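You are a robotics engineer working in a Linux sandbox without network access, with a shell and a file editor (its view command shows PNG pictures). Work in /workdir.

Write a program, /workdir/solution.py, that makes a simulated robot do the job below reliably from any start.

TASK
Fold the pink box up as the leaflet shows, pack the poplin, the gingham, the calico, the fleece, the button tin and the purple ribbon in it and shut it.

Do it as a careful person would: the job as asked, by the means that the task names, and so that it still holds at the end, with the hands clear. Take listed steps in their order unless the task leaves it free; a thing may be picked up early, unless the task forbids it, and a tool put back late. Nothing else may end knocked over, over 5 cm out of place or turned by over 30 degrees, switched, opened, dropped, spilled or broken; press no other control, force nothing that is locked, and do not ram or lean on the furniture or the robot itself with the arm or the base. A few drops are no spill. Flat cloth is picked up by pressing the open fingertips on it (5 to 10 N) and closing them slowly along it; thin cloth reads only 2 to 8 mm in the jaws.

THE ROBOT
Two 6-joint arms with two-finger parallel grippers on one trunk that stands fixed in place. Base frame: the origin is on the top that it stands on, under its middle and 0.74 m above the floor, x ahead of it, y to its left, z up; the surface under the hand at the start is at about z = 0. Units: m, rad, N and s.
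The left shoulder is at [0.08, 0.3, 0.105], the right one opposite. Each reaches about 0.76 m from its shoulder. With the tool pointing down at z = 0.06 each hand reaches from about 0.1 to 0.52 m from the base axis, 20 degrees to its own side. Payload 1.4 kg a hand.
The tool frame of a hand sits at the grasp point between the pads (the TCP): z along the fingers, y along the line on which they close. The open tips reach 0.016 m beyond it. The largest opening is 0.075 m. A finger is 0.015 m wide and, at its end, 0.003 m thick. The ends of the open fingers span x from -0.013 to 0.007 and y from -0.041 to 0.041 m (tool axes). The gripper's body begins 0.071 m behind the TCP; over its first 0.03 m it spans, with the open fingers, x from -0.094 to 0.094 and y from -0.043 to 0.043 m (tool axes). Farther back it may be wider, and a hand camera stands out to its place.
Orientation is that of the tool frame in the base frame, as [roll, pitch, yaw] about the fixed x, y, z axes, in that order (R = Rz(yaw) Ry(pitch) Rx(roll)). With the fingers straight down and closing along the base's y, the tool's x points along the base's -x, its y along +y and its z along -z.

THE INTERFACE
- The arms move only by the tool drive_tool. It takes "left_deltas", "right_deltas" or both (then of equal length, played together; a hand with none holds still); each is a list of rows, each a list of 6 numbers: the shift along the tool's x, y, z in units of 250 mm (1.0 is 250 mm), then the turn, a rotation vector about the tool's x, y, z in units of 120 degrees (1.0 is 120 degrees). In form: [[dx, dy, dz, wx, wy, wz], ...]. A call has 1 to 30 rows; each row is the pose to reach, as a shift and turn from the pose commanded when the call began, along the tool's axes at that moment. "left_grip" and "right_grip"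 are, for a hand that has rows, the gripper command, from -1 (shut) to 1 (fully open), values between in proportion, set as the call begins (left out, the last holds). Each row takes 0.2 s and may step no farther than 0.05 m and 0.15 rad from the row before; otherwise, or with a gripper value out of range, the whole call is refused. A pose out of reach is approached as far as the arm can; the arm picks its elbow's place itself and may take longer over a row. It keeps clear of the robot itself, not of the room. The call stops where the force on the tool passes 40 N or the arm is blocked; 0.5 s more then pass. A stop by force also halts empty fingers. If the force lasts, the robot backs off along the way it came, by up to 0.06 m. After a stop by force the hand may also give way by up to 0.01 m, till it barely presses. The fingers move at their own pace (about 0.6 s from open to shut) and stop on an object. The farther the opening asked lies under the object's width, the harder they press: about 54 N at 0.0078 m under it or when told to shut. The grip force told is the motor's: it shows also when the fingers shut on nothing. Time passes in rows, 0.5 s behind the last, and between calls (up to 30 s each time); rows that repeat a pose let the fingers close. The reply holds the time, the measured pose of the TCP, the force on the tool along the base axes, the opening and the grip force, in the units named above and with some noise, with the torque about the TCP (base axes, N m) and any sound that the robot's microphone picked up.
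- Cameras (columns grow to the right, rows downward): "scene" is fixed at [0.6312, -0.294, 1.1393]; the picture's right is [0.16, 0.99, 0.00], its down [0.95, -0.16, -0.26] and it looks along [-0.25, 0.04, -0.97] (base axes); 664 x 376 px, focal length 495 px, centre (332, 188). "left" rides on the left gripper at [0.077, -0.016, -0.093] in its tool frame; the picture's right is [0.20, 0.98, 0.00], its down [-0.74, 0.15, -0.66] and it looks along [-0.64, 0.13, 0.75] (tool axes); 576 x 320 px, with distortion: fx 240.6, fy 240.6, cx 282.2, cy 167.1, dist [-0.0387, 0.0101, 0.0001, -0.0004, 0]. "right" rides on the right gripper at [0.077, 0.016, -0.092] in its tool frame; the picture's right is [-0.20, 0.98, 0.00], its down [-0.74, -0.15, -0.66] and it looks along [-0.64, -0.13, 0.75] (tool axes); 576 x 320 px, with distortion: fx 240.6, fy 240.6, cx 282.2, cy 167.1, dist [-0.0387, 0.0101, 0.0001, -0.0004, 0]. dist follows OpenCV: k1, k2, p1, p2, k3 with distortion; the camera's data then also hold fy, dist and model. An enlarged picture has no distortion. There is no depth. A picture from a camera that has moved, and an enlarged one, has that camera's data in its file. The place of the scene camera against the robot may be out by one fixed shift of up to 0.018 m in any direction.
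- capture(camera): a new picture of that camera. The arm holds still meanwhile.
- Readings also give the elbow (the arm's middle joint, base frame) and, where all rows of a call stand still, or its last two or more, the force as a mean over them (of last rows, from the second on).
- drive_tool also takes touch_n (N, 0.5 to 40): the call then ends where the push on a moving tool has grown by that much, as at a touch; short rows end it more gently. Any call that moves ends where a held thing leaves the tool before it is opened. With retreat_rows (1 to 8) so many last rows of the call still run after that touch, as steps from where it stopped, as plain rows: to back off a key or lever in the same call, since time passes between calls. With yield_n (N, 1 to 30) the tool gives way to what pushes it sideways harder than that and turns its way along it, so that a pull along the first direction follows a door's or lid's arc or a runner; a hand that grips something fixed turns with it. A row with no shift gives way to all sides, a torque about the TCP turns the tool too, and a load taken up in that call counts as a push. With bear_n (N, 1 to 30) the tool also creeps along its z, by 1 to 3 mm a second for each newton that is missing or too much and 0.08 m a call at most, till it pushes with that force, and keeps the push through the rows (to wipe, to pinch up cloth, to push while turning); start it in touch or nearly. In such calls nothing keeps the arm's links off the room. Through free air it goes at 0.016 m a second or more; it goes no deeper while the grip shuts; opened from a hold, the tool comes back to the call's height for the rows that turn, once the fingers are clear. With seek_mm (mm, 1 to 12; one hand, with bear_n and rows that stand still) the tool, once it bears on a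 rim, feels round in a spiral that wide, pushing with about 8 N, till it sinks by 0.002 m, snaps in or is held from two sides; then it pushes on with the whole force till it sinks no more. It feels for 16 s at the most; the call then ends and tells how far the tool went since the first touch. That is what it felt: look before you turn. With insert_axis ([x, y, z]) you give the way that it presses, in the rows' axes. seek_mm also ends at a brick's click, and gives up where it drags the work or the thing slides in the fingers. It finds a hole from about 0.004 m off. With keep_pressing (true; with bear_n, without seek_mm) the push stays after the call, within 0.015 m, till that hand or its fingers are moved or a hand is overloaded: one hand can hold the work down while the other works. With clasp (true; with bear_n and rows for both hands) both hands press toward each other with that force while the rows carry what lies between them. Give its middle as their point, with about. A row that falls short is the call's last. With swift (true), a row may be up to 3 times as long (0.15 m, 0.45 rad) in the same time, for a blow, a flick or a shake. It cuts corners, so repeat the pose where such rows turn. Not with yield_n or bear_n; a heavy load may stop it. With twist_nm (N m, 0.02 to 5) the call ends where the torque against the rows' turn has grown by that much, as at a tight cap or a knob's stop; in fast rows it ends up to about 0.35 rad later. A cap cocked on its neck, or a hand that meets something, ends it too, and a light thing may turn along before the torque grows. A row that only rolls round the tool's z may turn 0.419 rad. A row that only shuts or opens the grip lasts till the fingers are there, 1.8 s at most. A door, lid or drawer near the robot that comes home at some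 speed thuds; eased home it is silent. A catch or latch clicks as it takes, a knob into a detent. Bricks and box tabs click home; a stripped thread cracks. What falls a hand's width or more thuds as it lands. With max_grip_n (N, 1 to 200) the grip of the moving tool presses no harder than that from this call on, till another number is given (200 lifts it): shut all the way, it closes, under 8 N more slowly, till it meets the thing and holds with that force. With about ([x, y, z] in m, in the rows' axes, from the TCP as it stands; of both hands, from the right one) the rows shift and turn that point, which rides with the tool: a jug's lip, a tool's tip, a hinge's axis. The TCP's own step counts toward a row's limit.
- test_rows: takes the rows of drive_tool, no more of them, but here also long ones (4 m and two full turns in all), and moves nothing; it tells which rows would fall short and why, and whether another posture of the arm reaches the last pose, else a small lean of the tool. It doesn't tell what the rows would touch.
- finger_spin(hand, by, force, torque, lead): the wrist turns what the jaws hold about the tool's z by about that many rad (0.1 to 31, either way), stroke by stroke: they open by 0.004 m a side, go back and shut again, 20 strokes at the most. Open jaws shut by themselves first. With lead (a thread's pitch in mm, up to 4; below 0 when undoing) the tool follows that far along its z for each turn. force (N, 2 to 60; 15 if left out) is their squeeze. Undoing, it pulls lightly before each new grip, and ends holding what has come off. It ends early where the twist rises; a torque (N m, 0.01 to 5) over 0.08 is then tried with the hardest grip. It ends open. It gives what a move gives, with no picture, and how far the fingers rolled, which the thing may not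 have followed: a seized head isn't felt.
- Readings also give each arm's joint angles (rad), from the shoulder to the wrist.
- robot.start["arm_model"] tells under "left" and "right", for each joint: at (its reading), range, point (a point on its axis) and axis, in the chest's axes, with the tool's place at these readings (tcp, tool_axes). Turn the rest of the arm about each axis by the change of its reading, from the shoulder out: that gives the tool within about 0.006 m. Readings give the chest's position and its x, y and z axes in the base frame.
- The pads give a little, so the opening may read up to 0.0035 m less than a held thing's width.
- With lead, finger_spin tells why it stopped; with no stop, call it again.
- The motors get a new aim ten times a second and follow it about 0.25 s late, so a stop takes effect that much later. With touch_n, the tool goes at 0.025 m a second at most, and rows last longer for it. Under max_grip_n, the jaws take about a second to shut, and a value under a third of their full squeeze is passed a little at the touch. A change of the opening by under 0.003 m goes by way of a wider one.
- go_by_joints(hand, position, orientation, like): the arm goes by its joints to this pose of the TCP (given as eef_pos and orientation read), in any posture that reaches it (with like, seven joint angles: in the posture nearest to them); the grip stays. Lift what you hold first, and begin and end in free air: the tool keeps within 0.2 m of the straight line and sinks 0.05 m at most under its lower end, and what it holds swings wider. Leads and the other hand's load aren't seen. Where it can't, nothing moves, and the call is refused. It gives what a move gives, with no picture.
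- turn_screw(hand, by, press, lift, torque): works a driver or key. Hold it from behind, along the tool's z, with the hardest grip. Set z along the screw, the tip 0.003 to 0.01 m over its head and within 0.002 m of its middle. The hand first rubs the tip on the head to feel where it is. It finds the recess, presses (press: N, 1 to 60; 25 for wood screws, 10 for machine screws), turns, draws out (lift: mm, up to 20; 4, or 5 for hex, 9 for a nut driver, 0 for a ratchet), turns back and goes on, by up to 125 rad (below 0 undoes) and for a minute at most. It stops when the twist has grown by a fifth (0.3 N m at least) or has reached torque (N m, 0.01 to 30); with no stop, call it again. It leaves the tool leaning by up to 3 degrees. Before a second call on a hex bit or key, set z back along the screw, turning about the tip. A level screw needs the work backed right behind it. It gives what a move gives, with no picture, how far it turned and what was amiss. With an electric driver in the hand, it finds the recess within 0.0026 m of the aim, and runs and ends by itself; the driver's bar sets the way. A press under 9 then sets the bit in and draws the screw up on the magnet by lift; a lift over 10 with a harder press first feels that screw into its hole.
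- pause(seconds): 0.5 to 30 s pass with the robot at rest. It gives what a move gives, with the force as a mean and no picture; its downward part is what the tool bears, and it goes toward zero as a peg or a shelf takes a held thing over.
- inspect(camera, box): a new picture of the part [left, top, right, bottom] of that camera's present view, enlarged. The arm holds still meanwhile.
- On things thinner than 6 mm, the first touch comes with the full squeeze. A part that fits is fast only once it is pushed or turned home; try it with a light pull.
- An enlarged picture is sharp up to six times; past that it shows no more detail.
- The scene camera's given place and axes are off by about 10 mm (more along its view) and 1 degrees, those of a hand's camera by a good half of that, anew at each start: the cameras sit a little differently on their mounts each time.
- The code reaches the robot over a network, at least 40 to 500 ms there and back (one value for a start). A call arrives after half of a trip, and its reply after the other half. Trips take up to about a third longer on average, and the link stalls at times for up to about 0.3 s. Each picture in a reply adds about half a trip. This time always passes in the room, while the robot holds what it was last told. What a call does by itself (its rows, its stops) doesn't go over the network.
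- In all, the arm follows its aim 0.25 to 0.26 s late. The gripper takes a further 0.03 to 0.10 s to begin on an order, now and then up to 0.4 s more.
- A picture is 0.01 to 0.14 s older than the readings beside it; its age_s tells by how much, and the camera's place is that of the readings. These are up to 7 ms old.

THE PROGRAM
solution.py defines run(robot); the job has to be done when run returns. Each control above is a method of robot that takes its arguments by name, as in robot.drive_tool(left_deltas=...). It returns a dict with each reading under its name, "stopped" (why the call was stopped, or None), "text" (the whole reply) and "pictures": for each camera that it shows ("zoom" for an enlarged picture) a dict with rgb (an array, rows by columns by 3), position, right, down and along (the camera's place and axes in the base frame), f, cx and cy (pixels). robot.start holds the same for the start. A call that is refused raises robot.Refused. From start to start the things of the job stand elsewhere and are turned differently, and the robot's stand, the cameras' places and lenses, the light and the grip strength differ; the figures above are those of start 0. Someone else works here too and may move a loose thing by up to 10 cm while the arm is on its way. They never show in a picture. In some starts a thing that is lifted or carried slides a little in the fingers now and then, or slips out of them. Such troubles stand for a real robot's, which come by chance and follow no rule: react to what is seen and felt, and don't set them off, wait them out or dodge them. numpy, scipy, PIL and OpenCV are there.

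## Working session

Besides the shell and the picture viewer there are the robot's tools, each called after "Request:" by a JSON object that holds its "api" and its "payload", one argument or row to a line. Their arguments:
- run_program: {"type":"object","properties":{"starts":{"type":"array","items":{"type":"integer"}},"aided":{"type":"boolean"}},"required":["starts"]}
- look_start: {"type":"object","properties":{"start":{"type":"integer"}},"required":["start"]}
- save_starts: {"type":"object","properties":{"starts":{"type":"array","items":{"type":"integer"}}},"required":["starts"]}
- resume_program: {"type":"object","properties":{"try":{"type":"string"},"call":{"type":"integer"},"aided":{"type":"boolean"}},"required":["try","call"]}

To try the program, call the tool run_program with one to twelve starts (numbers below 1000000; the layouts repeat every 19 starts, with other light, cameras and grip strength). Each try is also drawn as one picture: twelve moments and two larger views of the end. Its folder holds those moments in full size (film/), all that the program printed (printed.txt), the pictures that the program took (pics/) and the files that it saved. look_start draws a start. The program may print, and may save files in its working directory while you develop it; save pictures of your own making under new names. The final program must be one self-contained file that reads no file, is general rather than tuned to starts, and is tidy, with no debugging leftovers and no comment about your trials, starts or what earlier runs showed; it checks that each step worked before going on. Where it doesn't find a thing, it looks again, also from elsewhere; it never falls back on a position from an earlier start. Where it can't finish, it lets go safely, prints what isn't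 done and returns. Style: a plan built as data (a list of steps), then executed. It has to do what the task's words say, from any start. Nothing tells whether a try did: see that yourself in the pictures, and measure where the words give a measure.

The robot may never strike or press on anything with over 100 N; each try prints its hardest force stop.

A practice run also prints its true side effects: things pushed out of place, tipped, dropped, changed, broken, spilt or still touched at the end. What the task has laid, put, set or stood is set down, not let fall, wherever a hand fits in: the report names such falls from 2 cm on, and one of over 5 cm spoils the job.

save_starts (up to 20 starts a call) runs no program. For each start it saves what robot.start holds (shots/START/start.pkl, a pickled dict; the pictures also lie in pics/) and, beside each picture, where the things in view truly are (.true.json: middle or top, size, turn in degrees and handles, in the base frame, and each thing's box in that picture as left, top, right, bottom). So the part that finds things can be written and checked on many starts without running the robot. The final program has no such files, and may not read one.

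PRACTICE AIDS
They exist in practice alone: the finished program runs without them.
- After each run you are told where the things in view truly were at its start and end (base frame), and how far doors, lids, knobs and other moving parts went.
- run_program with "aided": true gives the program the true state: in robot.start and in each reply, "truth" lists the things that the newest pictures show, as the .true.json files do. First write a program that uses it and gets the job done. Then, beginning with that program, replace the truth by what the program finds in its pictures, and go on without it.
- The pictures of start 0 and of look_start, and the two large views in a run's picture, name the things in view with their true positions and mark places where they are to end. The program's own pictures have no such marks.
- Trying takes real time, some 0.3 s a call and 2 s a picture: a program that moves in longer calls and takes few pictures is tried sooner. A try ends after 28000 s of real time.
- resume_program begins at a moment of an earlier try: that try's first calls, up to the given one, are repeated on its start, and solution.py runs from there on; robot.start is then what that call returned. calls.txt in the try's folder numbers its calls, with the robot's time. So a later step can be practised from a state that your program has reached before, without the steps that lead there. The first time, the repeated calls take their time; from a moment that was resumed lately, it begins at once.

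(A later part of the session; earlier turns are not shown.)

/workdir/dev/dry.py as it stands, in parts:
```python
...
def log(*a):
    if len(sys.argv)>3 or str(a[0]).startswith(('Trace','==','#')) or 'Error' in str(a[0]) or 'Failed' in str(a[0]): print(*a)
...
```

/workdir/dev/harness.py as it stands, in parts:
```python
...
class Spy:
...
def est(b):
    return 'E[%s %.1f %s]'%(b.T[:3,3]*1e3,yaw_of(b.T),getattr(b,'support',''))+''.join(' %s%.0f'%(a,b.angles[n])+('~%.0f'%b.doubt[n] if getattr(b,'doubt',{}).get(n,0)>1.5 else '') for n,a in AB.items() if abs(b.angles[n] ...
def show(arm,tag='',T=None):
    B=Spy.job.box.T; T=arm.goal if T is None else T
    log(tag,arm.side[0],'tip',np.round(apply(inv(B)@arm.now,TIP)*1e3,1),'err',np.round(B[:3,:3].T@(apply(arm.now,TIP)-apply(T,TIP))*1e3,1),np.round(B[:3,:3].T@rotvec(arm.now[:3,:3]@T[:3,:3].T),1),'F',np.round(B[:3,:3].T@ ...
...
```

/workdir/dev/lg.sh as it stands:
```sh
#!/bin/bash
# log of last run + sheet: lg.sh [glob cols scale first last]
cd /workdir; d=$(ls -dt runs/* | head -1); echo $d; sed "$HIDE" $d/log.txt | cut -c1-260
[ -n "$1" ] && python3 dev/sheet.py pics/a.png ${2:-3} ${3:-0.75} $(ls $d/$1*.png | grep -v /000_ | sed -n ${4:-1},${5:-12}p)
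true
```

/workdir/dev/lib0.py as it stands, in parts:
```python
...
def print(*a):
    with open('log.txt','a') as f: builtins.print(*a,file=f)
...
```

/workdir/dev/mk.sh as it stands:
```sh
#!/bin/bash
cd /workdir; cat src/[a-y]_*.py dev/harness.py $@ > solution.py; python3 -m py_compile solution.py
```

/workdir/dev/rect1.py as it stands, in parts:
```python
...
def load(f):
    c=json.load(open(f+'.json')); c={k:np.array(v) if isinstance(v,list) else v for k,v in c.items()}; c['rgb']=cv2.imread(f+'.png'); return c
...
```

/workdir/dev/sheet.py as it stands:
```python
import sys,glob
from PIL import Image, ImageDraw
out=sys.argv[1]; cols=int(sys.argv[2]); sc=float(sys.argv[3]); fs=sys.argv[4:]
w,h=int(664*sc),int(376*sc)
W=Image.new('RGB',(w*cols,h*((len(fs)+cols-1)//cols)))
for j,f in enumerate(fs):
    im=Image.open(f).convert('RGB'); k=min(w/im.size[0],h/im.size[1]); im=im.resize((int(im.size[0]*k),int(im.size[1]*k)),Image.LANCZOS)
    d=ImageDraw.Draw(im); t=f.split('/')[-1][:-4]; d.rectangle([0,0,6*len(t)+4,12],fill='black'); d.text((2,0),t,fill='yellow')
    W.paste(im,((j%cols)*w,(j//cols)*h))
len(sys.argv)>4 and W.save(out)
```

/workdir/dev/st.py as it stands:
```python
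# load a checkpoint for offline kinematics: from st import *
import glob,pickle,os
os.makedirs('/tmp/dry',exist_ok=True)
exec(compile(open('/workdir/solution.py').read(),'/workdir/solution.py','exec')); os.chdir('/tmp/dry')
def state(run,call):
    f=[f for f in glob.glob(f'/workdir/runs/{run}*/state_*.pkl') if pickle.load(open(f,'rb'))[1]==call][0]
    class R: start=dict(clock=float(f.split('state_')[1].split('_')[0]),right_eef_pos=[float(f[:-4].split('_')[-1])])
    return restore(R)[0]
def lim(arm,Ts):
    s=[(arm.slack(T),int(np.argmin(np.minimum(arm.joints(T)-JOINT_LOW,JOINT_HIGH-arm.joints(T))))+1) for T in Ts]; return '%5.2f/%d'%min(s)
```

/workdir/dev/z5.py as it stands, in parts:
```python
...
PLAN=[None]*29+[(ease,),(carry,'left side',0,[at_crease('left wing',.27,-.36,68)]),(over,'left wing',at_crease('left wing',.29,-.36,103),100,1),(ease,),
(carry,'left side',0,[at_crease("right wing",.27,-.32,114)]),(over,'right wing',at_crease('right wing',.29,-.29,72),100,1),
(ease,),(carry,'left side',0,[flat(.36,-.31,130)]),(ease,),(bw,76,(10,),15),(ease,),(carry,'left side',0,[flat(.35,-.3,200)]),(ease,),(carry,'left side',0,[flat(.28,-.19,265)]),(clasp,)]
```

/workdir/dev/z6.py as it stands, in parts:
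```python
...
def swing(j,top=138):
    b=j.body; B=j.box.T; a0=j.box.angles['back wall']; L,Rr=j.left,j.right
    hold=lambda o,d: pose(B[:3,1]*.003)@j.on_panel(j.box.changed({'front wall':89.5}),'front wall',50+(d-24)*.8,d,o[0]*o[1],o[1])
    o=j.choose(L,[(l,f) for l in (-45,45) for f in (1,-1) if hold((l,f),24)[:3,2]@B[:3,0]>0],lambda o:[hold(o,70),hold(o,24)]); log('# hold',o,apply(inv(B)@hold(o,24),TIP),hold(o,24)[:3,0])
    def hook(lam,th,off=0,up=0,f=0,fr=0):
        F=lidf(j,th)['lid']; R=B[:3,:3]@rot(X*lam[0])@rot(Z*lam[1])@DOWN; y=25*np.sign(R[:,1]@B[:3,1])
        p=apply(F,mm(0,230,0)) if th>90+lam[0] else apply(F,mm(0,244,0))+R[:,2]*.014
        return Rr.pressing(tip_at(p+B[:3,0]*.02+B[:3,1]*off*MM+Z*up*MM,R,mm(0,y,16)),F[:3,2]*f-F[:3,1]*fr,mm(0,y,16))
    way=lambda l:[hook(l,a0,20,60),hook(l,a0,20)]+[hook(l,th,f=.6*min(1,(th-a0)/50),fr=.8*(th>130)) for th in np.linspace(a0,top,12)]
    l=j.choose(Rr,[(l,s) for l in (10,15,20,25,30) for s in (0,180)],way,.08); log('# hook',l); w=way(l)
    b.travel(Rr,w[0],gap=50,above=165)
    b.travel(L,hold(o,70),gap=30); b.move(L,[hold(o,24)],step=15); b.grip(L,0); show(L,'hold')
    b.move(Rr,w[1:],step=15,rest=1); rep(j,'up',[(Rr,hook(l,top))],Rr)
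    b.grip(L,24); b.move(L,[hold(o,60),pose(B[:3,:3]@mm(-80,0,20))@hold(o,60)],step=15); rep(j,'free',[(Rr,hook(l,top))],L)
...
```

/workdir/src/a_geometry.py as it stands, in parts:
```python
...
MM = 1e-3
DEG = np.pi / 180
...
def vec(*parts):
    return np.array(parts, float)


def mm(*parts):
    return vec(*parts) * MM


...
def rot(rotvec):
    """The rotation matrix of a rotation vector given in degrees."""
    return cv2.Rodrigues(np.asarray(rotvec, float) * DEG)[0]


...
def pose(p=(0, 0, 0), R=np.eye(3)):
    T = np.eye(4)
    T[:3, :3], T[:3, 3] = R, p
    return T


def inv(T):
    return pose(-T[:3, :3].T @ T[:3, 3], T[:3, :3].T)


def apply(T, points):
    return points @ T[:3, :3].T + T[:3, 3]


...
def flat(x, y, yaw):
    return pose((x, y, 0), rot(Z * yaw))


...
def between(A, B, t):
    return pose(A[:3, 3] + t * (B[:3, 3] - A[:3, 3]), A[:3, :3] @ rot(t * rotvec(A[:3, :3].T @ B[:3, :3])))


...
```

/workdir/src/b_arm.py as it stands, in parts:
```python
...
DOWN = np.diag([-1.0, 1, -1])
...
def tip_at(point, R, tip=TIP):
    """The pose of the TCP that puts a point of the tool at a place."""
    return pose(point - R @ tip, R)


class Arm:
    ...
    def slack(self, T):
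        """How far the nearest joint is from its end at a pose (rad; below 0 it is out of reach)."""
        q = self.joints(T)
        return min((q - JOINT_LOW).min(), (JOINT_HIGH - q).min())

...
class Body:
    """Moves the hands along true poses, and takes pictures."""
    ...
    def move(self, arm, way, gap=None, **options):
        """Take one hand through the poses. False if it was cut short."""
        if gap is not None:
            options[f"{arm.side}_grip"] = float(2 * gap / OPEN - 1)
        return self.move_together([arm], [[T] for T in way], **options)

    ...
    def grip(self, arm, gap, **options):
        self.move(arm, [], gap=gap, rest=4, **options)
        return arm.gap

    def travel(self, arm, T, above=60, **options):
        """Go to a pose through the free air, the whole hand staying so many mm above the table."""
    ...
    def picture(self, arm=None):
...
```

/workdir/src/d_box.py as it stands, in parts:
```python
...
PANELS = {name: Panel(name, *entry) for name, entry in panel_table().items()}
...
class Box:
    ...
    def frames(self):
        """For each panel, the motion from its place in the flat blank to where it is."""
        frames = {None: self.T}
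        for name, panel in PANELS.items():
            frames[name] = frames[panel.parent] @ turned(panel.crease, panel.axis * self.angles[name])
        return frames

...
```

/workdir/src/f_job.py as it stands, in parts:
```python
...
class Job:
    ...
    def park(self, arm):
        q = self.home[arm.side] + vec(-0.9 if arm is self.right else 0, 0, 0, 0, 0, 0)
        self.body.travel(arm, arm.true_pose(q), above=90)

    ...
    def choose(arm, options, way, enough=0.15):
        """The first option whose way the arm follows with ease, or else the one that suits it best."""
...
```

View /workdir/pics/leaf.png

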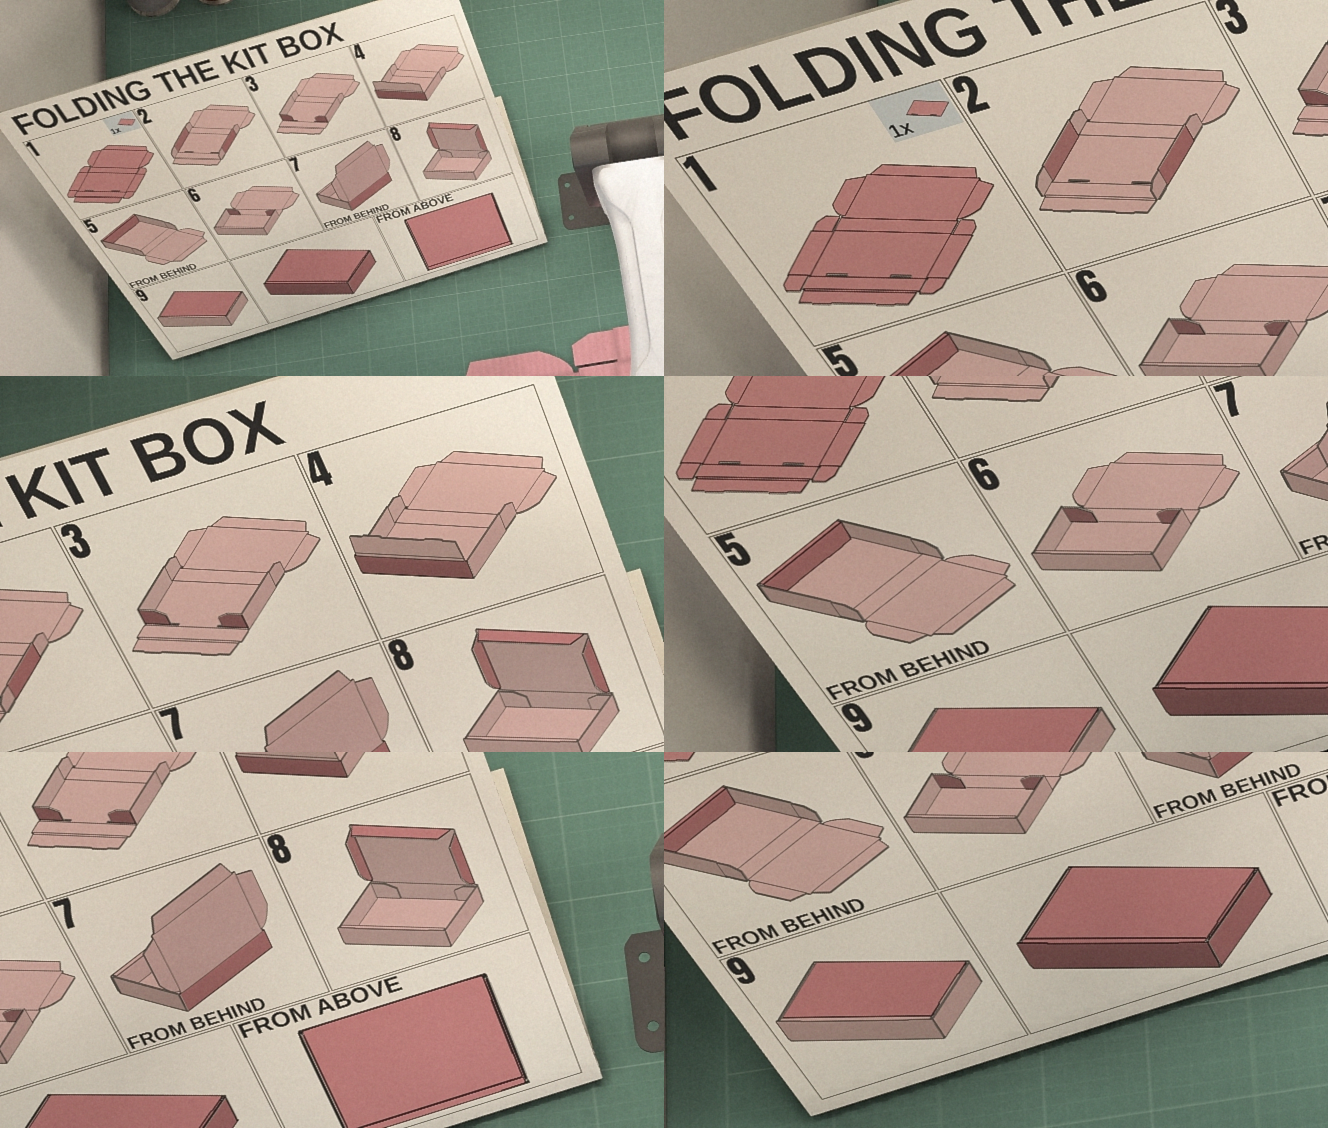

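```bash
cd /workdir && sed -i 's/p+B\[:3,0\]\*.02+/p+B[:3,0]*.065+/; s/for l in (-45,45) for f/for l in (-52,52) for f/' dev/z6.py && dev/mk.sh dev/y[1-6].py dev/z[1-6].py && python3 dev/dry.py 053 504
```

```text
# hold (52, 1) [-0.05 -0.07  0.03] [ 0.06  0.61 -0.79]
# hook (10, 0)
== done 43 swing call 518 t 960.3
# {'left': (-10, -1), 'right': (0, 1)}
== done 44 wings call 558 t 1041.8
```

Request:
{"api": "resume_program", "payload": {
  "try": "053_start15",
  "call": 504,
  "aided": true
}}

```text
start 15: the program ran to its end; ended at 1040 s after 54 calls; force stops 0; side effects: none; picture: runs/056_start15/film.png
truly, at the start (base frame, m): pink box middle [0.313, -0.298, 0.002], turned 84.0 degrees; poplin middle [0.279, 0.215, 0.016], turned -35.0 degrees; gingham middle [0.367, 0.146, 0.016], turned -40.0 degrees; calico middle [0.231, 0.153, 0.016], turned -41.0 degrees; fleece middle [0.32, 0.084, 0.016], turned -36.0 degrees; button tin middle [0.189, 0.087, 0.017], turned -38.0 degrees; purple ribbon middle [0.268, 0.026, 0.017], turned -38.0 degrees; pink box front wall middle [0.404, -0.308, 0.002], turned to -0.0 degrees (shut 90.0, open 0.0); pink box wall top middle [0.426, -0.311, 0.002], turned to -0.0 degrees (shut 90.0, open 0.0); pink box inner wall middle [0.448, -0.313, 0.002], turned to 0.0 degrees (shut 90.0, open 0.0); pink box right front ear middle [0.418, -0.188, 0.002], turned to 0.0 degrees (shut 90.0, open 0.0); pink box left front ear middle [0.391, -0.429, 0.002], turned to 0.0 degrees (shut 90.0, open 0.0); pink box right side middle [0.326, -0.178, 0.002], turned to 0.0 degrees (shut 90.0, open 0.0); pink box left side middle [0.299, -0.418, 0.002], turned to 0.0 degrees (shut 90.0, open 0.0); pink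 box back wall middle [0.222, -0.288, 0.002], turned to -0.0 degrees (shut 90.0, open 0.0); pink box right back ear middle [0.236, -0.168, 0.002], turned to 0.0 degrees (shut 90.0, open 0.0)
truly, at the end (base frame, m): pink box middle [0.157, -0.079, 0.002], turned -143.0 degrees; poplin middle [0.279, 0.215, 0.016], turned -35.0 degrees; pink box inside top [0.159, -0.08, 0.003], turned -143.0 degrees; gingham middle [0.367, 0.146, 0.016], turned -40.0 degrees; calico middle [0.231, 0.153, 0.016], turned -41.0 degrees; fleece middle [0.32, 0.084, 0.016], turned -36.0 degrees; button tin middle [0.189, 0.087, 0.017], turned -38.0 degrees; purple ribbon middle [0.268, 0.026, 0.017], turned -38.0 degrees; pink box lid flap middle [0.265, -0.221, 0.145], turned to 59.5 degrees (shut 90.0, open 0.0); pink box left lid wing middle [0.324, -0.123, 0.087], turned to 48.0 degrees (shut 90.0, open 0.0); pink box lid middle [0.243, -0.193, 0.079], turned to 12.2 degrees (shut 90.0, open 0.0); pink box left back ear middle [0.264, -0.087, 0.021], turned to 83.4 degrees (shut 90.0, open 0.0); pink box right lid wing middle [0.154, -0.253, 0.087], turned to 43.5 degrees (shut 90.0, open 0.0); pink box left side middle [0.239, -0.018, 0.021], turned to 88.4 degrees (shut 90.0, open 0.0); pink box back wall middle [0.21, -0.148, 0.014], turned to 39.6 degrees (shut 90.0, open 0.0); pink box left front ear middle [0.179, 0.023, 0.022], turned to 89.5 degrees (shut 90.0, open 0.0)
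truly, parts that move: pink box front wall turns from 90 (shut) to 0 (open) degrees: -0 at the start, -0 to 89.5 on the way, 89.3 at the end; pink box wall top turns from 90 (shut) to 0 (open) degrees: -0 at the start, -0 to 82.2 on the way, 81.9 at the end; pink box inner wall turns from 90 (shut) to 0 (open) degrees: 0 at the start, 0 to 98.5 on the way, 97 at the end; pink box right front ear turns from 90 (shut) to 0 (open) degrees: 0 at the start, 0 to 0 on the way, 0 at the end; pink box left front ear turns from 90 (shut) to 0 (open) degrees: 0 at the start, 0 to 89.5 on the way, 89.5 at the end; pink box right side turns from 90 (shut) to 0 (open) degrees: 0 at the start, 0 to 90.8 on the way, 90.8 at the end; pink box left side turns from 90 (shut) to 0 (open) degrees: 0 at the start, 0 to 88.4 on the way, 88.4 at the end; pink box back wall turns from 90 (shut) to 0 (open) degrees: -0 at the start, -0 to 90.6 on the way, 39.6 at the end
```

```bash
cd /workdir && HIDE='s/ \(FW\|WT\|IW\|.[FB]E\)[0-9]\S*//g;/^ \[/d;/^ fit/d;/^shut/d;/ease/d;s/ M \[[^]]*\]//' dev/lg.sh 'pics/*' 4 0.5 1 20
```

```text
runs/056_start15
resumed 053_start15/state_935.3_0.2857.pkl 935.3
# hold (52, 1) [-0.05 -0.07  0.03] [ 0.06  0.61 -0.79]
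# hook (10, 0)
hold l tip [-51.8 -69.7  25.2] err [-1.8 -0.9 -0.3] [0.1 0.3 0. ] F [-1.  -0.1  0. ] gap 8.7 T[[0.286, -0.185, 0.002] -96.0 0] LS88 RW45 FL60
up r tip [ 63.3 -18.  127. ] err [-1.7 23.   9.9] [ 4.9  1.9 -1.1] F [1.  2.  3.8] gap 50.1 T[[0.282, -0.185, 0.002] -96.0 0] LS88 RS91 BW91 LID32 LW54 RW45 FL60
free r tip [ 65.8 -36.5 118.4] err [0.8 4.5 1.3] [ 0.4  1.2 -1.1] F [0.7 0.  1.2] gap 49.9 T[[0.174, -0.123, 0.002] -122.0 0] LS88 BW55 LID15 LW54 RW44 FL60
== done 43 swing call 518 t 962.3
# {'left': (-10, -1), 'right': (0, 1)}
left holds l tip [-95.8  -8.   97.4] err [ 0.5 -0.7  1.4] [ 0.3 -0.4  0.1] F [-0.1 -0.2  0.4] gap 70.2 T[[0.165, -0.105, 0.002] -132.0 0] LS88 BW47 LID14 LW50 RW44 FL60
both l tip [-95.9  -8.1  97.1] err [ 0.5 -0.8  1.1] [ 0.2 -0.4  0.1] F [ 0.1 -0.1  0.1] gap 70.2 T[[0.165, -0.105, 0.002] -132.0 0] LS88 BW47 LID14 LW50 RW44 FL60
both r tip [97.3 -7.5 95.3] err [ 0.5 -0.1 -1.9] [-0.8  1.1 -0.3] F [0.4 0.2 0.2] gap 69.9 
squeezed l tip [-63.2  -1.8 108.6] err [17.7  0.1  6.5] [ 1.3 -4.1 -1.5] F [-0.7 -0.4 -0.5] gap 35.2 T[[0.165, -0.105, 0.002] -132.0 0] LS88 BW46 LID14 LW50 RW44 FL60
squeezed r tip [ 67.1  -8.1 104.9] err [-14.2  -6.2   1.6] [-2.  5.  1.] F [ 0.1 -0.4 -0.4] gap 35.0 
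150 l tip [-59.7  -9.3  93.4] err [20.5  3.7  9.4] [ 1.9 -4.8 -1.4] F [0.9 0.7 1.3] gap 35.2 T[[0.162, -0.097, 0.002] -135.0 0] LS88 BW45 LID14 LW49 RW44 FL60
150 r tip [ 66.3 -18.5  88.9] err [-14.5  -5.4   3.6] [-1.8  5.   0.6] F [-0.1  0.3  0.1] gap 35.0 
163 l tip [-60.8 -18.   73. ] err [18.7  2.7 10.7] [ 2.  -4.5 -1. ] F [0.4 0.5 0.2] gap 35.2 T[[0.16, -0.08, 0.002] -142.0 0] LS88 BW40 LID12 LW48 RW44 FL60
163 r tip [ 65.4 -25.3  68. ] err [-14.6  -4.6   4.5] [-1.4  4.9  0.5] F [-0.   0.1  0.3] gap 35.0 
opened l tip [-86.7 -24.9  54.6] err [-0.7 -3.1 -4.3] [-0.5  0.7 -0.2] F [ 0.6  0.5 -0.3] gap 50.1 T[[0.157, -0.079, 0.002] -143.0 0] LS88 BW40 LID12 LW48 RW44 FL60
opened r tip [ 85.2 -22.9  58.2] err [-1.4 -1.2 -1.9] [-1.3  1.3 -0.1] F [-0.   0.3  0.2] gap 49.9 
off l tip [-96.2 -22.  115.3] err [-0.1 -0.2 -3.7] [-0.4  0.7 -0.1] F [ 0.  -0.1 -0.4] gap 50.1 T[[0.157, -0.079, 0.002] -143.0 0] LS88 BW40 LID12 LW48 RW44 FL60
30 s l tip [-96.3 -21.3 116.1] err [-0.2  0.5 -2.8] [-0.3  0.5 -0.1] F [ 0.2  0.2 -0.1] gap 50.1 T[[0.157, -0.079, 0.002] -143.0 0] LS88 BW40 LID12 LW48 RW44 FL60
== done 44 wings call 558 t 1039.5
```

View /workdir/pics/a.png

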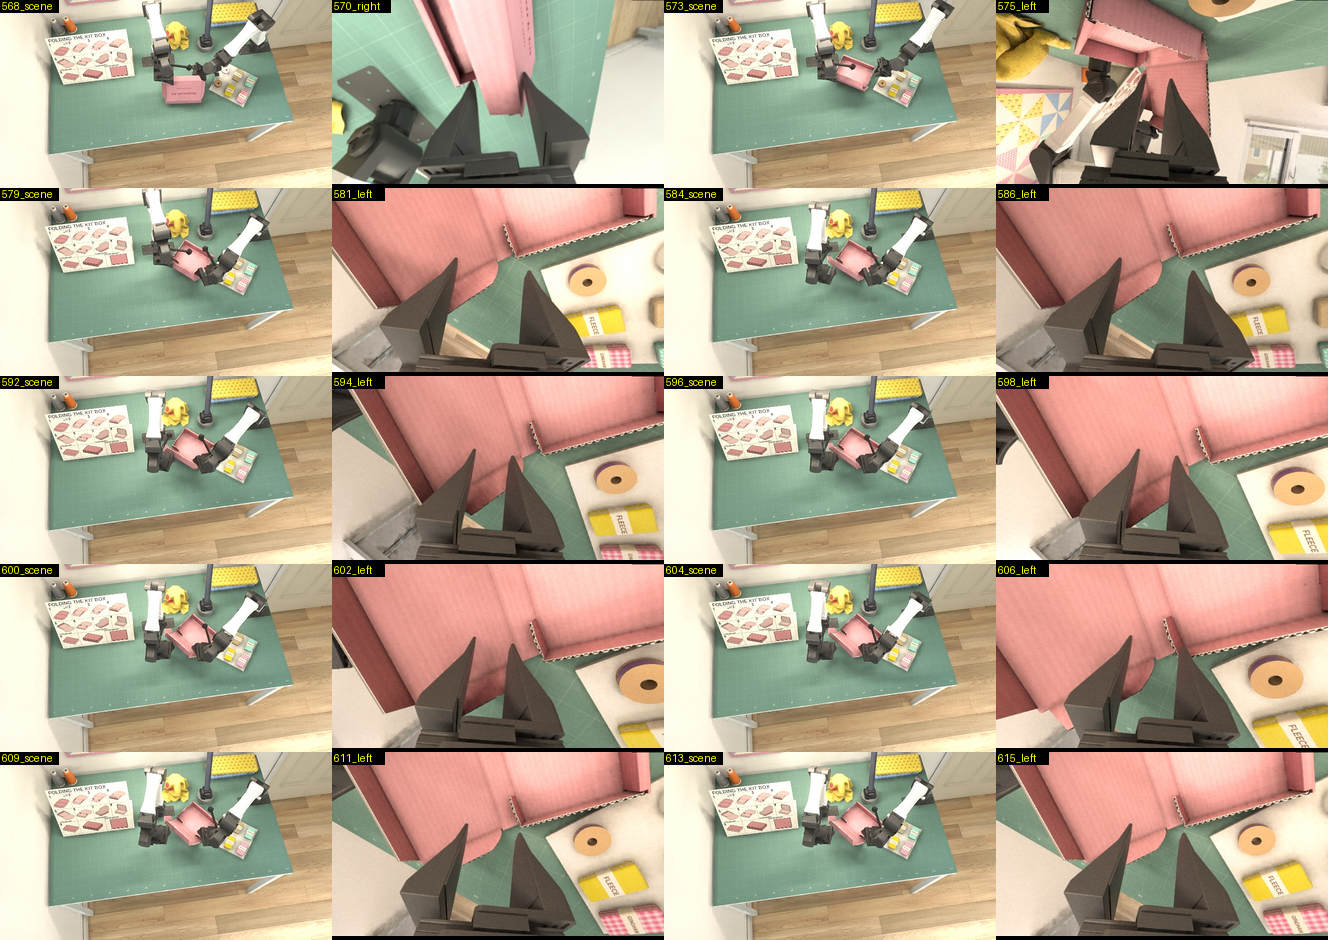

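```bash
cd /workdir && python3 - <<'E'
import json
for t in json.load(open('shots/15/pics/000_scene.true.json')) if False else []: pass
import glob
f=glob.glob('shots/15/**/*scene*.true.json',recursive=True); print(f)
d=json.load(open(f[0])); 
d=d if isinstance(d,list) else d.get('things',d)
for t in d:
    if 'pink' not in t['name']: print(t)
E
cat dev/z4.py; cat dev/z5.py | tail -4
```

```text
['shots/15/pics/000_scene.true.json']
{'name': 'poplin', 'centre': [0.279, 0.215, 0.016], 'size': [0.078, 0.044, 0.016], 'yaw': -35.0, 'tilt': 0, 'foot_top_z': [0.008, 0.024], 'box': [488, 149, 512, 177]}
{'name': 'gingham', 'centre': [0.367, 0.146, 0.016], 'size': [0.078, 0.044, 0.016], 'yaw': -40.0, 'tilt': 0, 'foot_top_z': [0.008, 0.024], 'box': [471, 179, 497, 209]}
{'name': 'calico', 'centre': [0.231, 0.153, 0.016], 'size': [0.078, 0.044, 0.016], 'yaw': -41.0, 'tilt': 0, 'foot_top_z': [0.008, 0.024], 'box': [463, 137, 488, 165]}
{'name': 'fleece', 'centre': [0.32, 0.084, 0.016], 'size': [0.078, 0.044, 0.016], 'yaw': -36.0, 'tilt': 0, 'foot_top_z': [0.008, 0.024], 'box': [447, 167, 472, 196]}
{'name': 'button tin', 'centre': [0.189, 0.087, 0.017], 'size': [0.044, 0.044, 0.017], 'yaw': -38.0, 'tilt': 0, 'foot_top_z': [0.008, 0.025], 'box': [443, 133, 459, 148]}
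{'name': 'purple ribbon', 'centre': [0.268, 0.026, 0.017], 'size': [0.044, 0.044, 0.017], 'yaw': -38.0, 'tilt': 0, 'foot_top_z': [0.008, 0.025], 'box': [428, 159, 444, 175]}
def ease(j): j.box.angles.update({'left side':86,'right side':86})
PLAN=[None]*25+[(lambda j:(ease(j),bw(j,36,(1,),10)),),(ease,),(carry,'left side',0,[at_crease('flap',.26,-.5,128)]),(over,'flap',at_crease('flap',.28,-.5,152),108,3),
(ease,),(carry,'left side',0,[at_crease('left wing',.27,-.36,68)]),(over,'left wing',at_crease('left wing',.29,-.36,103)),(ease,),
(carry,'left side',0,[at_crease("right wing",.27,-.32,114)]),(over,'right wing',at_crease('right wing',.29,-.29,72)),
(ease,),(carry,'left side',0,[flat(.36,-.31,130)]),(ease,),(bw,76,(10,),15),(ease,),(carry,'left side',-20,[flat(.35,-.17,155)])]
PLAN+=[(ease,),(shut,),(let,1)]
    b.robot.pause(seconds=30); rep(163,87)
PLAN=[None]*29+[(ease,),(carry,'left side',0,[at_crease('left wing',.27,-.36,68)]),(over,'left wing',at_crease('left wing',.29,-.36,103),100,1),(ease,),
(carry,'left side',0,[at_crease("right wing",.27,-.32,114)]),(over,'right wing',at_crease('right wing',.29,-.29,72),100,1),
(ease,),(carry,'left side',0,[flat(.36,-.31,130)]),(ease,),(bw,76,(10,),15),(ease,),(carry,'left side',0,[flat(.35,-.3,200)]),(ease,),(carry,'left side',0,[flat(.28,-.19,265)]),(clasp,)]
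```

```bash
cd /workdir && cat > dev/p0.py <<'E'
import sys; sys.path.insert(0,'/workdir/dev')
from st import *
import json
j=state('053',504)
for a in j.body.arms: a.base=np.eye(4); a.offset=np.zeros(6)
G=['poplin','gingham','calico','fleece','button tin','purple ribbon']
for s in range(19):
    T={}
    for f in glob.glob(f'/workdir/shots/{s}/pics/*.true.json'):
        d=json.load(open(f)); d=d if isinstance(d,list) else d['things']
        for t in d: T[t['name']]=t
    if not all(g in T for g in G): print(s,'missing',[g for g in G if g not in T])
    c=np.mean([T[g]['centre'] for g in G if g in T],0); yaw=np.median([T[g]['yaw'] for g in G if g in T])
    ext=.11*(abs(np.cos(yaw*DEG))+abs(np.sin(yaw*DEG))); B=flat(.26,c[1]-ext-.115,270)
    out=[]
    for g,slot in zip(G[:4],[(58,5,3),(0,5,3),(58,5,19),(0,5,19)]):
        if g not in T: continue
        P=flat(*T[g]['centre'][:2],T[g]['yaw'])@pose(Z*.008)
        def best(arm,S):
            r=[]
            for lean in range(-40,41,10):
              for f in (0,180):
                for f2 in (0,180):
                    H=tip_at(Z*.004,rot(Z*f)@rot(Y*lean)@DOWN); Q=B@pose(mm(*S),rot(Z*(90+f2)))
                    r.append((min(arm.slack(pose(Z*u)@W@H) for W,u in ((P,0),(P,.04),(Q,0),(Q,.048-Q[2,3]))),-abs(lean)))
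            ok=[l for s_,l in r if s_>.06]
            return '%2d'%-max(ok) if ok else ' -'
        out.append('R%s L%s rel%s'%(best(j.right,slot),best(j.left,slot),best(j.left,(-58,5,3))))
    print(s,c[:2].round(2),yaw,'ybox %.2f'%B[1,3],' | '.join(out))
E
python3 dev/p0.py
```

```text
0 [0.36 0.07] -8.0 ybox -0.17 R20 L - rel 0 | R - L30 rel 0 | R 0 L - rel 0 | R20 L30 rel 0
1 [0.27 0.05] -119.0 ybox -0.21 R10 L - rel10 | R 0 L40 rel10 | R10 L - rel10 | R 0 L40 rel10
2 [0.29 0.07] -80.0 ybox -0.17 R30 L - rel 0 | R10 L30 rel 0 | R10 L - rel 0 | R 0 L30 rel 0
3 [0.33 0.07] -166.0 ybox -0.18 R10 L - rel10 | R 0 L20 rel 0 | R20 L - rel 0 | R 0 L20 rel 0
4 [0.32 0.12] 81.0 ybox -0.13 R 0 L20 rel 0 | R20 L 0 rel 0 | R10 L20 rel 0 | R30 L 0 rel 0
5 missing ['poplin']
5 [0.3  0.05] 2.0 ybox -0.18 R20 L30 rel 0 | R 0 L - rel 0 | R10 L30 rel 0
6 [0.3  0.13] 37.0 ybox -0.14 R10 L30 rel 0 | R40 L 0 rel 0 | R10 L30 rel 0 | R30 L 0 rel 0
7 [0.29 0.13] -30.0 ybox -0.13 R - L20 rel 0 | R - L 0 rel 0 | R20 L20 rel 0 | R - L 0 rel 0
8 [0.32 0.15] 110.0 ybox -0.11 R 0 L10 rel 0 | R20 L 0 rel 0 | R20 L10 rel 0 | R40 L 0 rel 0
9 [ 0.2  -0.04] 7.0 ybox -0.27 R 0 L - rel40 | R 0 L - rel40 | R 0 L - rel40 | R 0 L - rel40
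10 missing ['purple ribbon']
10 [0.3  0.06] -110.0 ybox -0.20 R20 L - rel 0 | R 0 L30 rel 0 | R10 L - rel 0 | R 0 L30 rel 0
11 [0.31 0.07] 135.0 ybox -0.20 R 0 L - rel 0 | R 0 L - rel 0 | R 0 L - rel 0 | R 0 L - rel 0
12 [ 0.22 -0.  ] -155.0 ybox -0.27 R 0 L - rel40 | R 0 L - rel40 | R 0 L - rel40 | R 0 L - rel40
13 [0.22 0.05] 33.0 ybox -0.22 R 0 L - rel10 | R10 L - rel10 | R 0 L - rel10 | R 0 L - rel10
14 missing ['button tin']
14 [0.33 0.16] -127.0 ybox -0.11 R40 L10 rel 0 | R10 L 0 rel 0 | R40 L10 rel 0 | R20 L 0 rel 0
15 [0.28 0.12] -38.0 ybox -0.15 R - L - rel 0 | R - L10 rel 0 | R 0 L - rel 0 | R 0 L10 rel 0
16 [0.34 0.11] 155.0 ybox -0.16 R 0 L - rel 0 | R 0 L10 rel 0 | R20 L - rel 0 | R - L10 rel 0
17 [0.3  0.05] -120.0 ybox -0.22 R20 L - rel10 | R 0 L - rel10 | R10 L - rel10 | R 0 L - rel10
18 [0.29 0.08] 95.0 ybox -0.16 R 0 L - rel 0 | R10 L10 rel 0 | R 0 L - rel 0 | R20 L10 rel 0
```

```bash
cd /workdir && cat > dev/p1.py <<'E'
G15={'poplin':(.279,.215,-35),'gingham':(.367,.146,-40),'calico':(.231,.153,-41),'fleece':(.32,.084,-36),'button tin':(.189,.087,0),'purple ribbon':(.268,.026,0)}
def item_way(P,Q,o):
    lean,spin,turn=o
    H=tip_at(Z*(.004+abs(np.sin(lean*DEG))*.006),rot(Z*spin)@rot(Y*lean)@DOWN); Q=Q@pose(R=rot(Z*turn))
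    up=lambda W,z: pose(Z*(z-W[2,3]))@W
    return [up(P,.04)@H,P@H],[between(up(P,.05),up(Q,.05),t)@H for t in np.linspace(0,1,8)]+[Q@H],[up(Q,.05)@H]
def shift(j,arm,name,P,Q):
    b=j.body; rnd=name in('button tin','purple ribbon')
    if rnd: P=pose(P[:3,3],Q[:3,:3])
    o=j.choose(arm,[(l,s,t) for l in (0,-10,10,-20,20,-30,30,-40,40) for s in (0,180) for t in (0,180)],lambda o:sum(item_way(P,Q,o),[]),.06); w=item_way(P,Q,o); log('# shift',name,arm.side,o)
    b.travel(arm,w[0][0],gap=62,above=50); b.move(arm,w[0],step=15,rest=1); b.grip(arm,0,max_grip_n=25); show(arm,'gripped')
    b.move(arm,w[1][:-1],step=25,rest=2); show(arm,'over'); b.move(arm,w[1][-1:],step=10,rest=1); show(arm,'down'); b.grip(arm,50,max_grip_n=200); b.move(arm,w[2],step=15); b.picture(arm)
    t=Spy.truth.get(name); log('  at',apply(inv(j.box.T),vec(*t['centre']))*1e3,t['yaw'],t['tilt']); j.park(arm)
def pack(j,name,slot):
    P=flat(*G15[name])@pose(Z*.008); at=lambda s:j.box.T@pose(mm(*s),rot(Z*90))
    try: shift(j,j.right,name,P,at(slot))
    except Failed:
        j.park(j.right); shift(j,j.left,name,P,at((-58,5,3))); shift(j,j.right,name,at((-58,5,3)),at(slot))
PLAN[43:]=[(pack,'poplin',(58,5,3)),(pack,'gingham',(0,5,3)),(pack,'calico',(58,5,19)),(pack,'fleece',(0,5,19)),(pack,'button tin',(-58,-20,3)),(pack,'purple ribbon',(-58,32,3))]
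E
dev/mk.sh dev/y[1-6].py dev/z[1-6].py dev/p1.py && python3 dev/dry.py 053 504
```

```text
# shift poplin left (-10, 0, 0)
# shift poplin right (0, 0, 0)
== done 43 pack call 526 t 979.7
# shift gingham left (-10, 0, 0)
# shift gingham right (0, 0, 0)
== done 44 pack call 548 t 1019.9
# shift calico right (0, 0, 0)
== done 45 pack call 559 t 1044.1
# shift fleece right (0, 0, 0)
== done 46 pack call 570 t 1066.7
# shift button tin right (0, 0, 0)
== done 47 pack call 581 t 1090.9
# shift purple ribbon right (0, 0, 0)
== done 48 pack call 592 t 1112.9
```

Request:
{"api": "resume_program", "payload": {
  "try": "053_start15",
  "call": 504,
  "aided": true
}}

```text
start 15: the program ran to its end; ended at 1134 s after 88 calls; force stops 0; side effects: none; picture: runs/057_start15/film.png
truly, at the start (base frame, m): pink box middle [0.313, -0.298, 0.002], turned 84.0 degrees; poplin middle [0.279, 0.215, 0.016], turned -35.0 degrees; gingham middle [0.367, 0.146, 0.016], turned -40.0 degrees; calico middle [0.231, 0.153, 0.016], turned -41.0 degrees; fleece middle [0.32, 0.084, 0.016], turned -36.0 degrees; button tin middle [0.189, 0.087, 0.017], turned -38.0 degrees; purple ribbon middle [0.268, 0.026, 0.017], turned -38.0 degrees; pink box front wall middle [0.404, -0.308, 0.002], turned to -0.0 degrees (shut 90.0, open 0.0); pink box wall top middle [0.426, -0.311, 0.002], turned to -0.0 degrees (shut 90.0, open 0.0); pink box inner wall middle [0.448, -0.313, 0.002], turned to 0.0 degrees (shut 90.0, open 0.0); pink box right front ear middle [0.418, -0.188, 0.002], turned to 0.0 degrees (shut 90.0, open 0.0); pink box left front ear middle [0.391, -0.429, 0.002], turned to 0.0 degrees (shut 90.0, open 0.0); pink box right side middle [0.326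, -0.178, 0.002], turned to 0.0 degrees (shut 90.0, open 0.0); pink box left side middle [0.299, -0.418, 0.002], turned to 0.0 degrees (shut 90.0, open 0.0); pink box back wall middle [0.222, -0.288, 0.002], turned to -0.0 degrees (shut 90.0, open 0.0); pink box right back ear middle [0.236, -0.168, 0.002], turned to 0.0 degrees (shut 90.0, open 0.0)
truly, at the end (base frame, m): pink box middle [0.118, -0.126, 0.002], turned -18.0 degrees; poplin middle [0.171, -0.11, 0.011], turned 69.0 degrees; pink box inside top [0.119, -0.125, 0.003], turned -18.0 degrees; gingham middle [0.126, -0.094, 0.011], turned 72.0 degrees; calico middle [0.22, 0.173, 0.016], turned -46.0 degrees; fleece middle [0.306, 0.102, 0.016], turned -40.0 degrees; button tin middle [0.158, 0.127, 0.017], turned -45.0 degrees; purple ribbon middle [0.177, 0.088, 0.017], turned -57.0 degrees; goods board middle [0.261, 0.135, 0.004], turned -43.0 degrees; leaflet middle [0.048, -0.663, 0.133], turned 90.0 degrees; pink box lid flap middle [0.181, 0.064, 0.128], turned to 58.0 degrees (shut 90.0, open 0.0); pink box right lid wing middle [0.264, -0.019, 0.079], turned to 57.5 degrees (shut 90.0, open 0.0); pink box lid middle [0.166, 0.019, 0.068], turned to 7.6 degrees (shut 90.0, open 0.0); pink box wall top middle [0.097, -0.191, 0.041], turned to 82.0 degrees (shut 90.0, open 0.0); pink box front wall middle [0.096, -0.194, 0.021], turned to 89.3 degrees (shut 90.0, open 0.0); pink box right side middle [0.215, -0.158, 0.021], turned to 90.1 degrees (shut 90.0, open 0.0)
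truly, parts that move: pink box front wall turns from 90 (shut) to 0 (open) degrees: -0 at the start, -0 to 89.3 on the way, 89.3 at the end; pink box wall top turns from 90 (shut) to 0 (open) degrees: -0 at the start, -0 to 82 on the way, 82 at the end; pink box inner wall turns from 90 (shut) to 0 (open) degrees: 0 at the start, 0 to 97.1 on the way, 96.8 at the end; pink box right front ear turns from 90 (shut) to 0 (open) degrees: 0 at the start, 0 to 89.5 on the way, 89.5 at the end; pink box left front ear turns from 90 (shut) to 0 (open) degrees: 0 at the start, 0 to 89.5 on the way, 89.5 at the end; pink box right side turns from 90 (shut) to 0 (open) degrees: 0 at the start, 0 to 90.8 on the way, 90.1 at the end; pink box left side turns from 90 (shut) to 0 (open) degrees: 0 at the start, 0 to 88.5 on the way, 88.5 at the end; pink box back wall turns from 90 (shut) to 0 (open) degrees: -0 at the start, -0 to 90.6 on the way, 34.5 at the end
```

```bash
cd /workdir && HIDE='s/ \(FW\|WT\|IW\|.[FB]E\|[LR][SW]\|FL\)[0-9]\S*//g;/^#/d;/^ \[/d;/^ fit/d;/^shut/d;/ease/d;s/ M \[[^]]*\]//' dev/lg.sh 'pics/*' 4 0.5 1 20
```

```text
runs/057_start15
resumed 053_start15/state_935.3_0.2857.pkl 935.3
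gripped l tip [-399.1  -42.7   12.4] err [-0.4  0.1 -0.1] [0.2 0.1 0. ] F [-0.2 -0.1  0.3] gap 43.2 T[[0.284, -0.184, 0.002] -95.0 0]
over l tip [-59.6   4.5  51.2] err [-1.6 -0.5 -3.8] [-0.3  0.3  0.1] F [-0.6 -0.6 -0.7] gap 43.2 T[[0.284, -0.184, 0.002] -95.0 0] BW34
down l tip [-59.8   4.9  11.3] err [-1.8 -0.1  3.3] [-0.   0.1  0.2] F [3.6 2.5 3.4] gap 43.2 T[[0.284, -0.184, 0.002] -95.0 0] BW34
  at [-61.52   2.82  11.  ] -6.0 0
gripped r tip [-60.3   3.1   9.1] err [-2.3 -1.9  2.1] [-0.9  1.4 -0.1] F [ 0.2 -0.1 -0.2] gap 43.2 T[[0.284, -0.184, 0.002] -95.0 0] BW34
over r tip [54.9  3.2 52.1] err [-3.  -1.8 -2. ] [-1.1  1.2 -0.2] F [-0.8  1.5  0.2] gap 43.2 T[[0.284, -0.184, 0.002] -95.0 0] BW34
down r tip [54.4  4.1  9. ] err [-3.6 -0.9  2. ] [-0.6  1.3 -0.1] F [0.5 1.1 3.3] gap 43.2 T[[0.284, -0.184, 0.002] -95.0 0] BW34
  at [53.01  2.49 11.16] -6.0 0
== done 43 pack call 526 t 983.3
gripped l tip [-338.8   51.5   11.4] err [-0.5  0.3 -1.3] [0.1 0.1 0. ] F [0.3 0.4 0.1] gap 43.2 T[[0.284, -0.184, 0.002] -95.0 0]
over l tip [-59.    4.7  52.5] err [-1.  -0.3 -2.6] [-0.2  0.4 -0.1] F [-1.4 -1.2 -1. ] gap 43.2 T[[0.284, -0.184, 0.002] -95.0 0] BW34
down l tip [-59.2   4.2   9.2] err [-1.2 -0.8  1.1] [-0.4  0.6 -0. ] F [3.5 3.3 2.6] gap 43.2 T[[0.284, -0.184, 0.002] -95.0 0] BW34
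  at [-61.52   2.82  11.  ] -6.0 0
gripped r tip [-61.4   2.7   7.9] err [-3.4 -2.3  0.9] [-0.7  1.4 -0.1] F [ 0.5 -0.3  0.1] gap 43.2 T[[0.284, -0.184, 0.002] -95.0 0] BW34
over r tip [-2.   3.8 52.4] err [-1.9 -1.2 -1.7] [-1.3  1.2 -0.3] F [-0.8  1.3  0.1] gap 43.2 T[[0.284, -0.184, 0.002] -95.0 0] BW34
down r tip [-3.   4.1  7.6] err [-3.  -0.9  0.6] [-0.7  1.4 -0.2] F [0.1 0.3 2.5] gap 43.2 T[[0.284, -0.184, 0.002] -95.0 0] BW34
  at [-4.39  4.15 11.08] -6.0 0
== done 44 pack call 548 t 1026.8
gripped r tip [-336.6  -79.8   26.8] err [-4.   5.  15.2] [0.3 2.2 1.9] F [0.1 1.4 2.1] gap 16.8 T[[0.145, -0.074, 0.049] -7.0 21] BW26 LID-5
over r tip [29.2 27.3 55.9] err [-28.7  22.3   1.8] [ 3.5  7.3 -7.2] F [-5.7  2.   1.3] gap 16.3 T[[0.143, -0.261, 0.075] -49.0 91] LID24
down r tip [28.7 32.1 28.1] err [-29.3  27.1   5.1] [ 4.7  7.5 -7.1] F [-6.9  3.8  2.7] gap 16.8 T[[0.145, -0.261, 0.076] -50.0 95] BW91 LID16
  at [-349.43  -97.44   15.57] -47.0 0
== done 45 pack call 559 t 1054.5
gripped r tip [-272.4    7.1   22.6] err [-0.2 -3.2 10.9] [-1.1  1.2 -0.1] F [0.2 0.1 1.9] gap 0.0 T[[0.177, -0.26, 0.002] -93.0 0] BW41 LID8
over r tip [-9.6 14.8 54.8] err [-9.5  9.8  0.7] [1.6 2.9 0.3] F [-2.3  2.8  2.3] gap 0.0 T[[0.192, -0.283, 0.002] -102.0 0] BW41 LID10
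down r tip [-5.9  8.3 24.6] err [-5.9  3.3  1.6] [0.4 2.2 0. ] F [-0.5  1.2  0.7] gap 0.0 T[[0.18, -0.306, 0.005] -97.0 3] BW30 LID7
  at [-286.66   -6.2    15.67] -41.0 0
== done 46 pack call 570 t 1080.9
gripped r tip [-294.2  -88.7   34.2] err [-31.3  31.8  22.5] [ 5.3  8.5 -2.1] F [-2.2  5.4  4.3] gap 0.0 T[[0.172, -0.067, 0.053] 15.0 24] BW24
over r tip [-61.9 -20.8  53.5] err [-3.8 -0.8 -0.5] [-0.8  1.2 -0.4] F [-1.1  1.   0.4] gap 0.0 T[[0.115, -0.128, 0.002] -20.0 0] BW31 LID8
down r tip [-61.5 -20.7  10.1] err [-3.5 -0.7  3.1] [-0.7  1.3 -0.4] F [-0.1 -0.7  1.2] gap 0.0 T[[0.115, -0.128, 0.002] -20.0 0] BW31 LID8
  at [-299.85 -155.07   16.64] -45.0 0
== done 47 pack call 581 t 1108.4
gripped r tip [-219.6  -26.1   17.2] err [-10.1  10.    5.4] [ 1.3  3.  -1. ] F [-0.6  2.   0.5] gap 0.0 T[[0.117, -0.13, 0.011] -17.0 7] BW25 LID6
over r tip [-58.5  30.8  50.3] err [-0.5 -1.2 -3.7] [-1.2  1.1 -0.2] F [-0.9  1.5  0.5] gap 0.0 T[[0.118, -0.126, 0.002] -18.0 0] BW34 LID8
down r tip [-60.8  31.9   7.6] err [-2.8 -0.1  0.6] [-0.7  1.5 -0.1] F [-0.8 -0.9  1.1] gap 0.0 T[[0.118, -0.126, 0.002] -18.0 0] BW34 LID8
  at [-262.79 -132.52   16.69] -57.0 0
== done 48 pack call 592 t 1134.2
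```

View /workdir/pics/a.png

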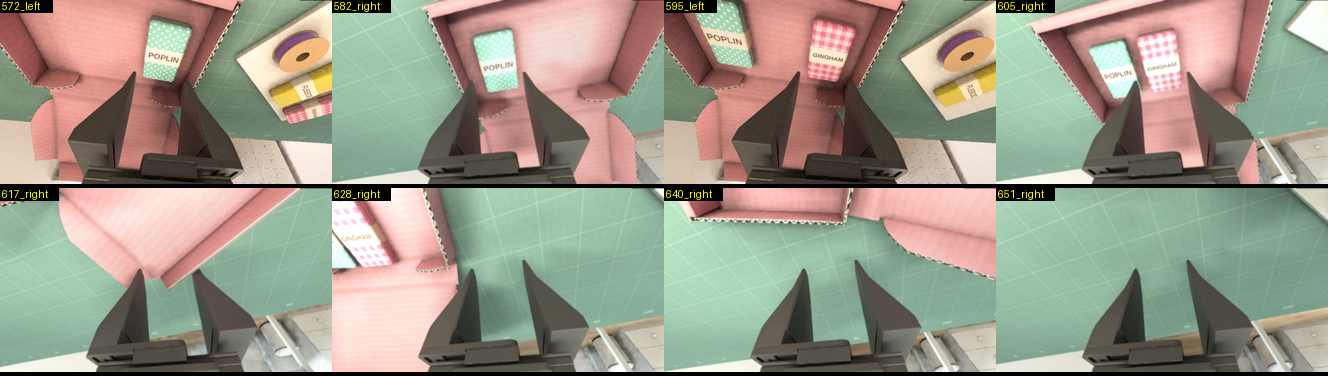

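```bash
cd /workdir && cat >> dev/p1.py <<'E'
_travel=Body.travel
def box_top(box): fr=box.frames(); return max(apply(fr[n],p.outline)[:,2].max() for n,p in PANELS.items())/MM
def _tv(self,arm,T,above=60,**k): return _travel(self,arm,T,max(above,box_top(Spy.job.box)+25),**k)
Body.travel=_tv
E
dev/mk.sh dev/y[1-6].py dev/z[1-6].py dev/p1.py && python3 dev/dry.py 053 504 | tail -2; cd dev; python3 -c "
from st import *
j=state('053',504); print(box_top(j.box),est(j.box))"
```

```text
# shift purple ribbon right (0, 0, 0)
== done 48 pack call 594 t 1129.5
127.36510388778827 E[[ 284.46 -185.97   -0.09] -95.3 500] LS90~2 RS92 LFE85 RFE85 FW89 WT82~3 IW97~3 LBE83~3 RBE89~3 BW33 LW59 RW47~2 FL64~3
```

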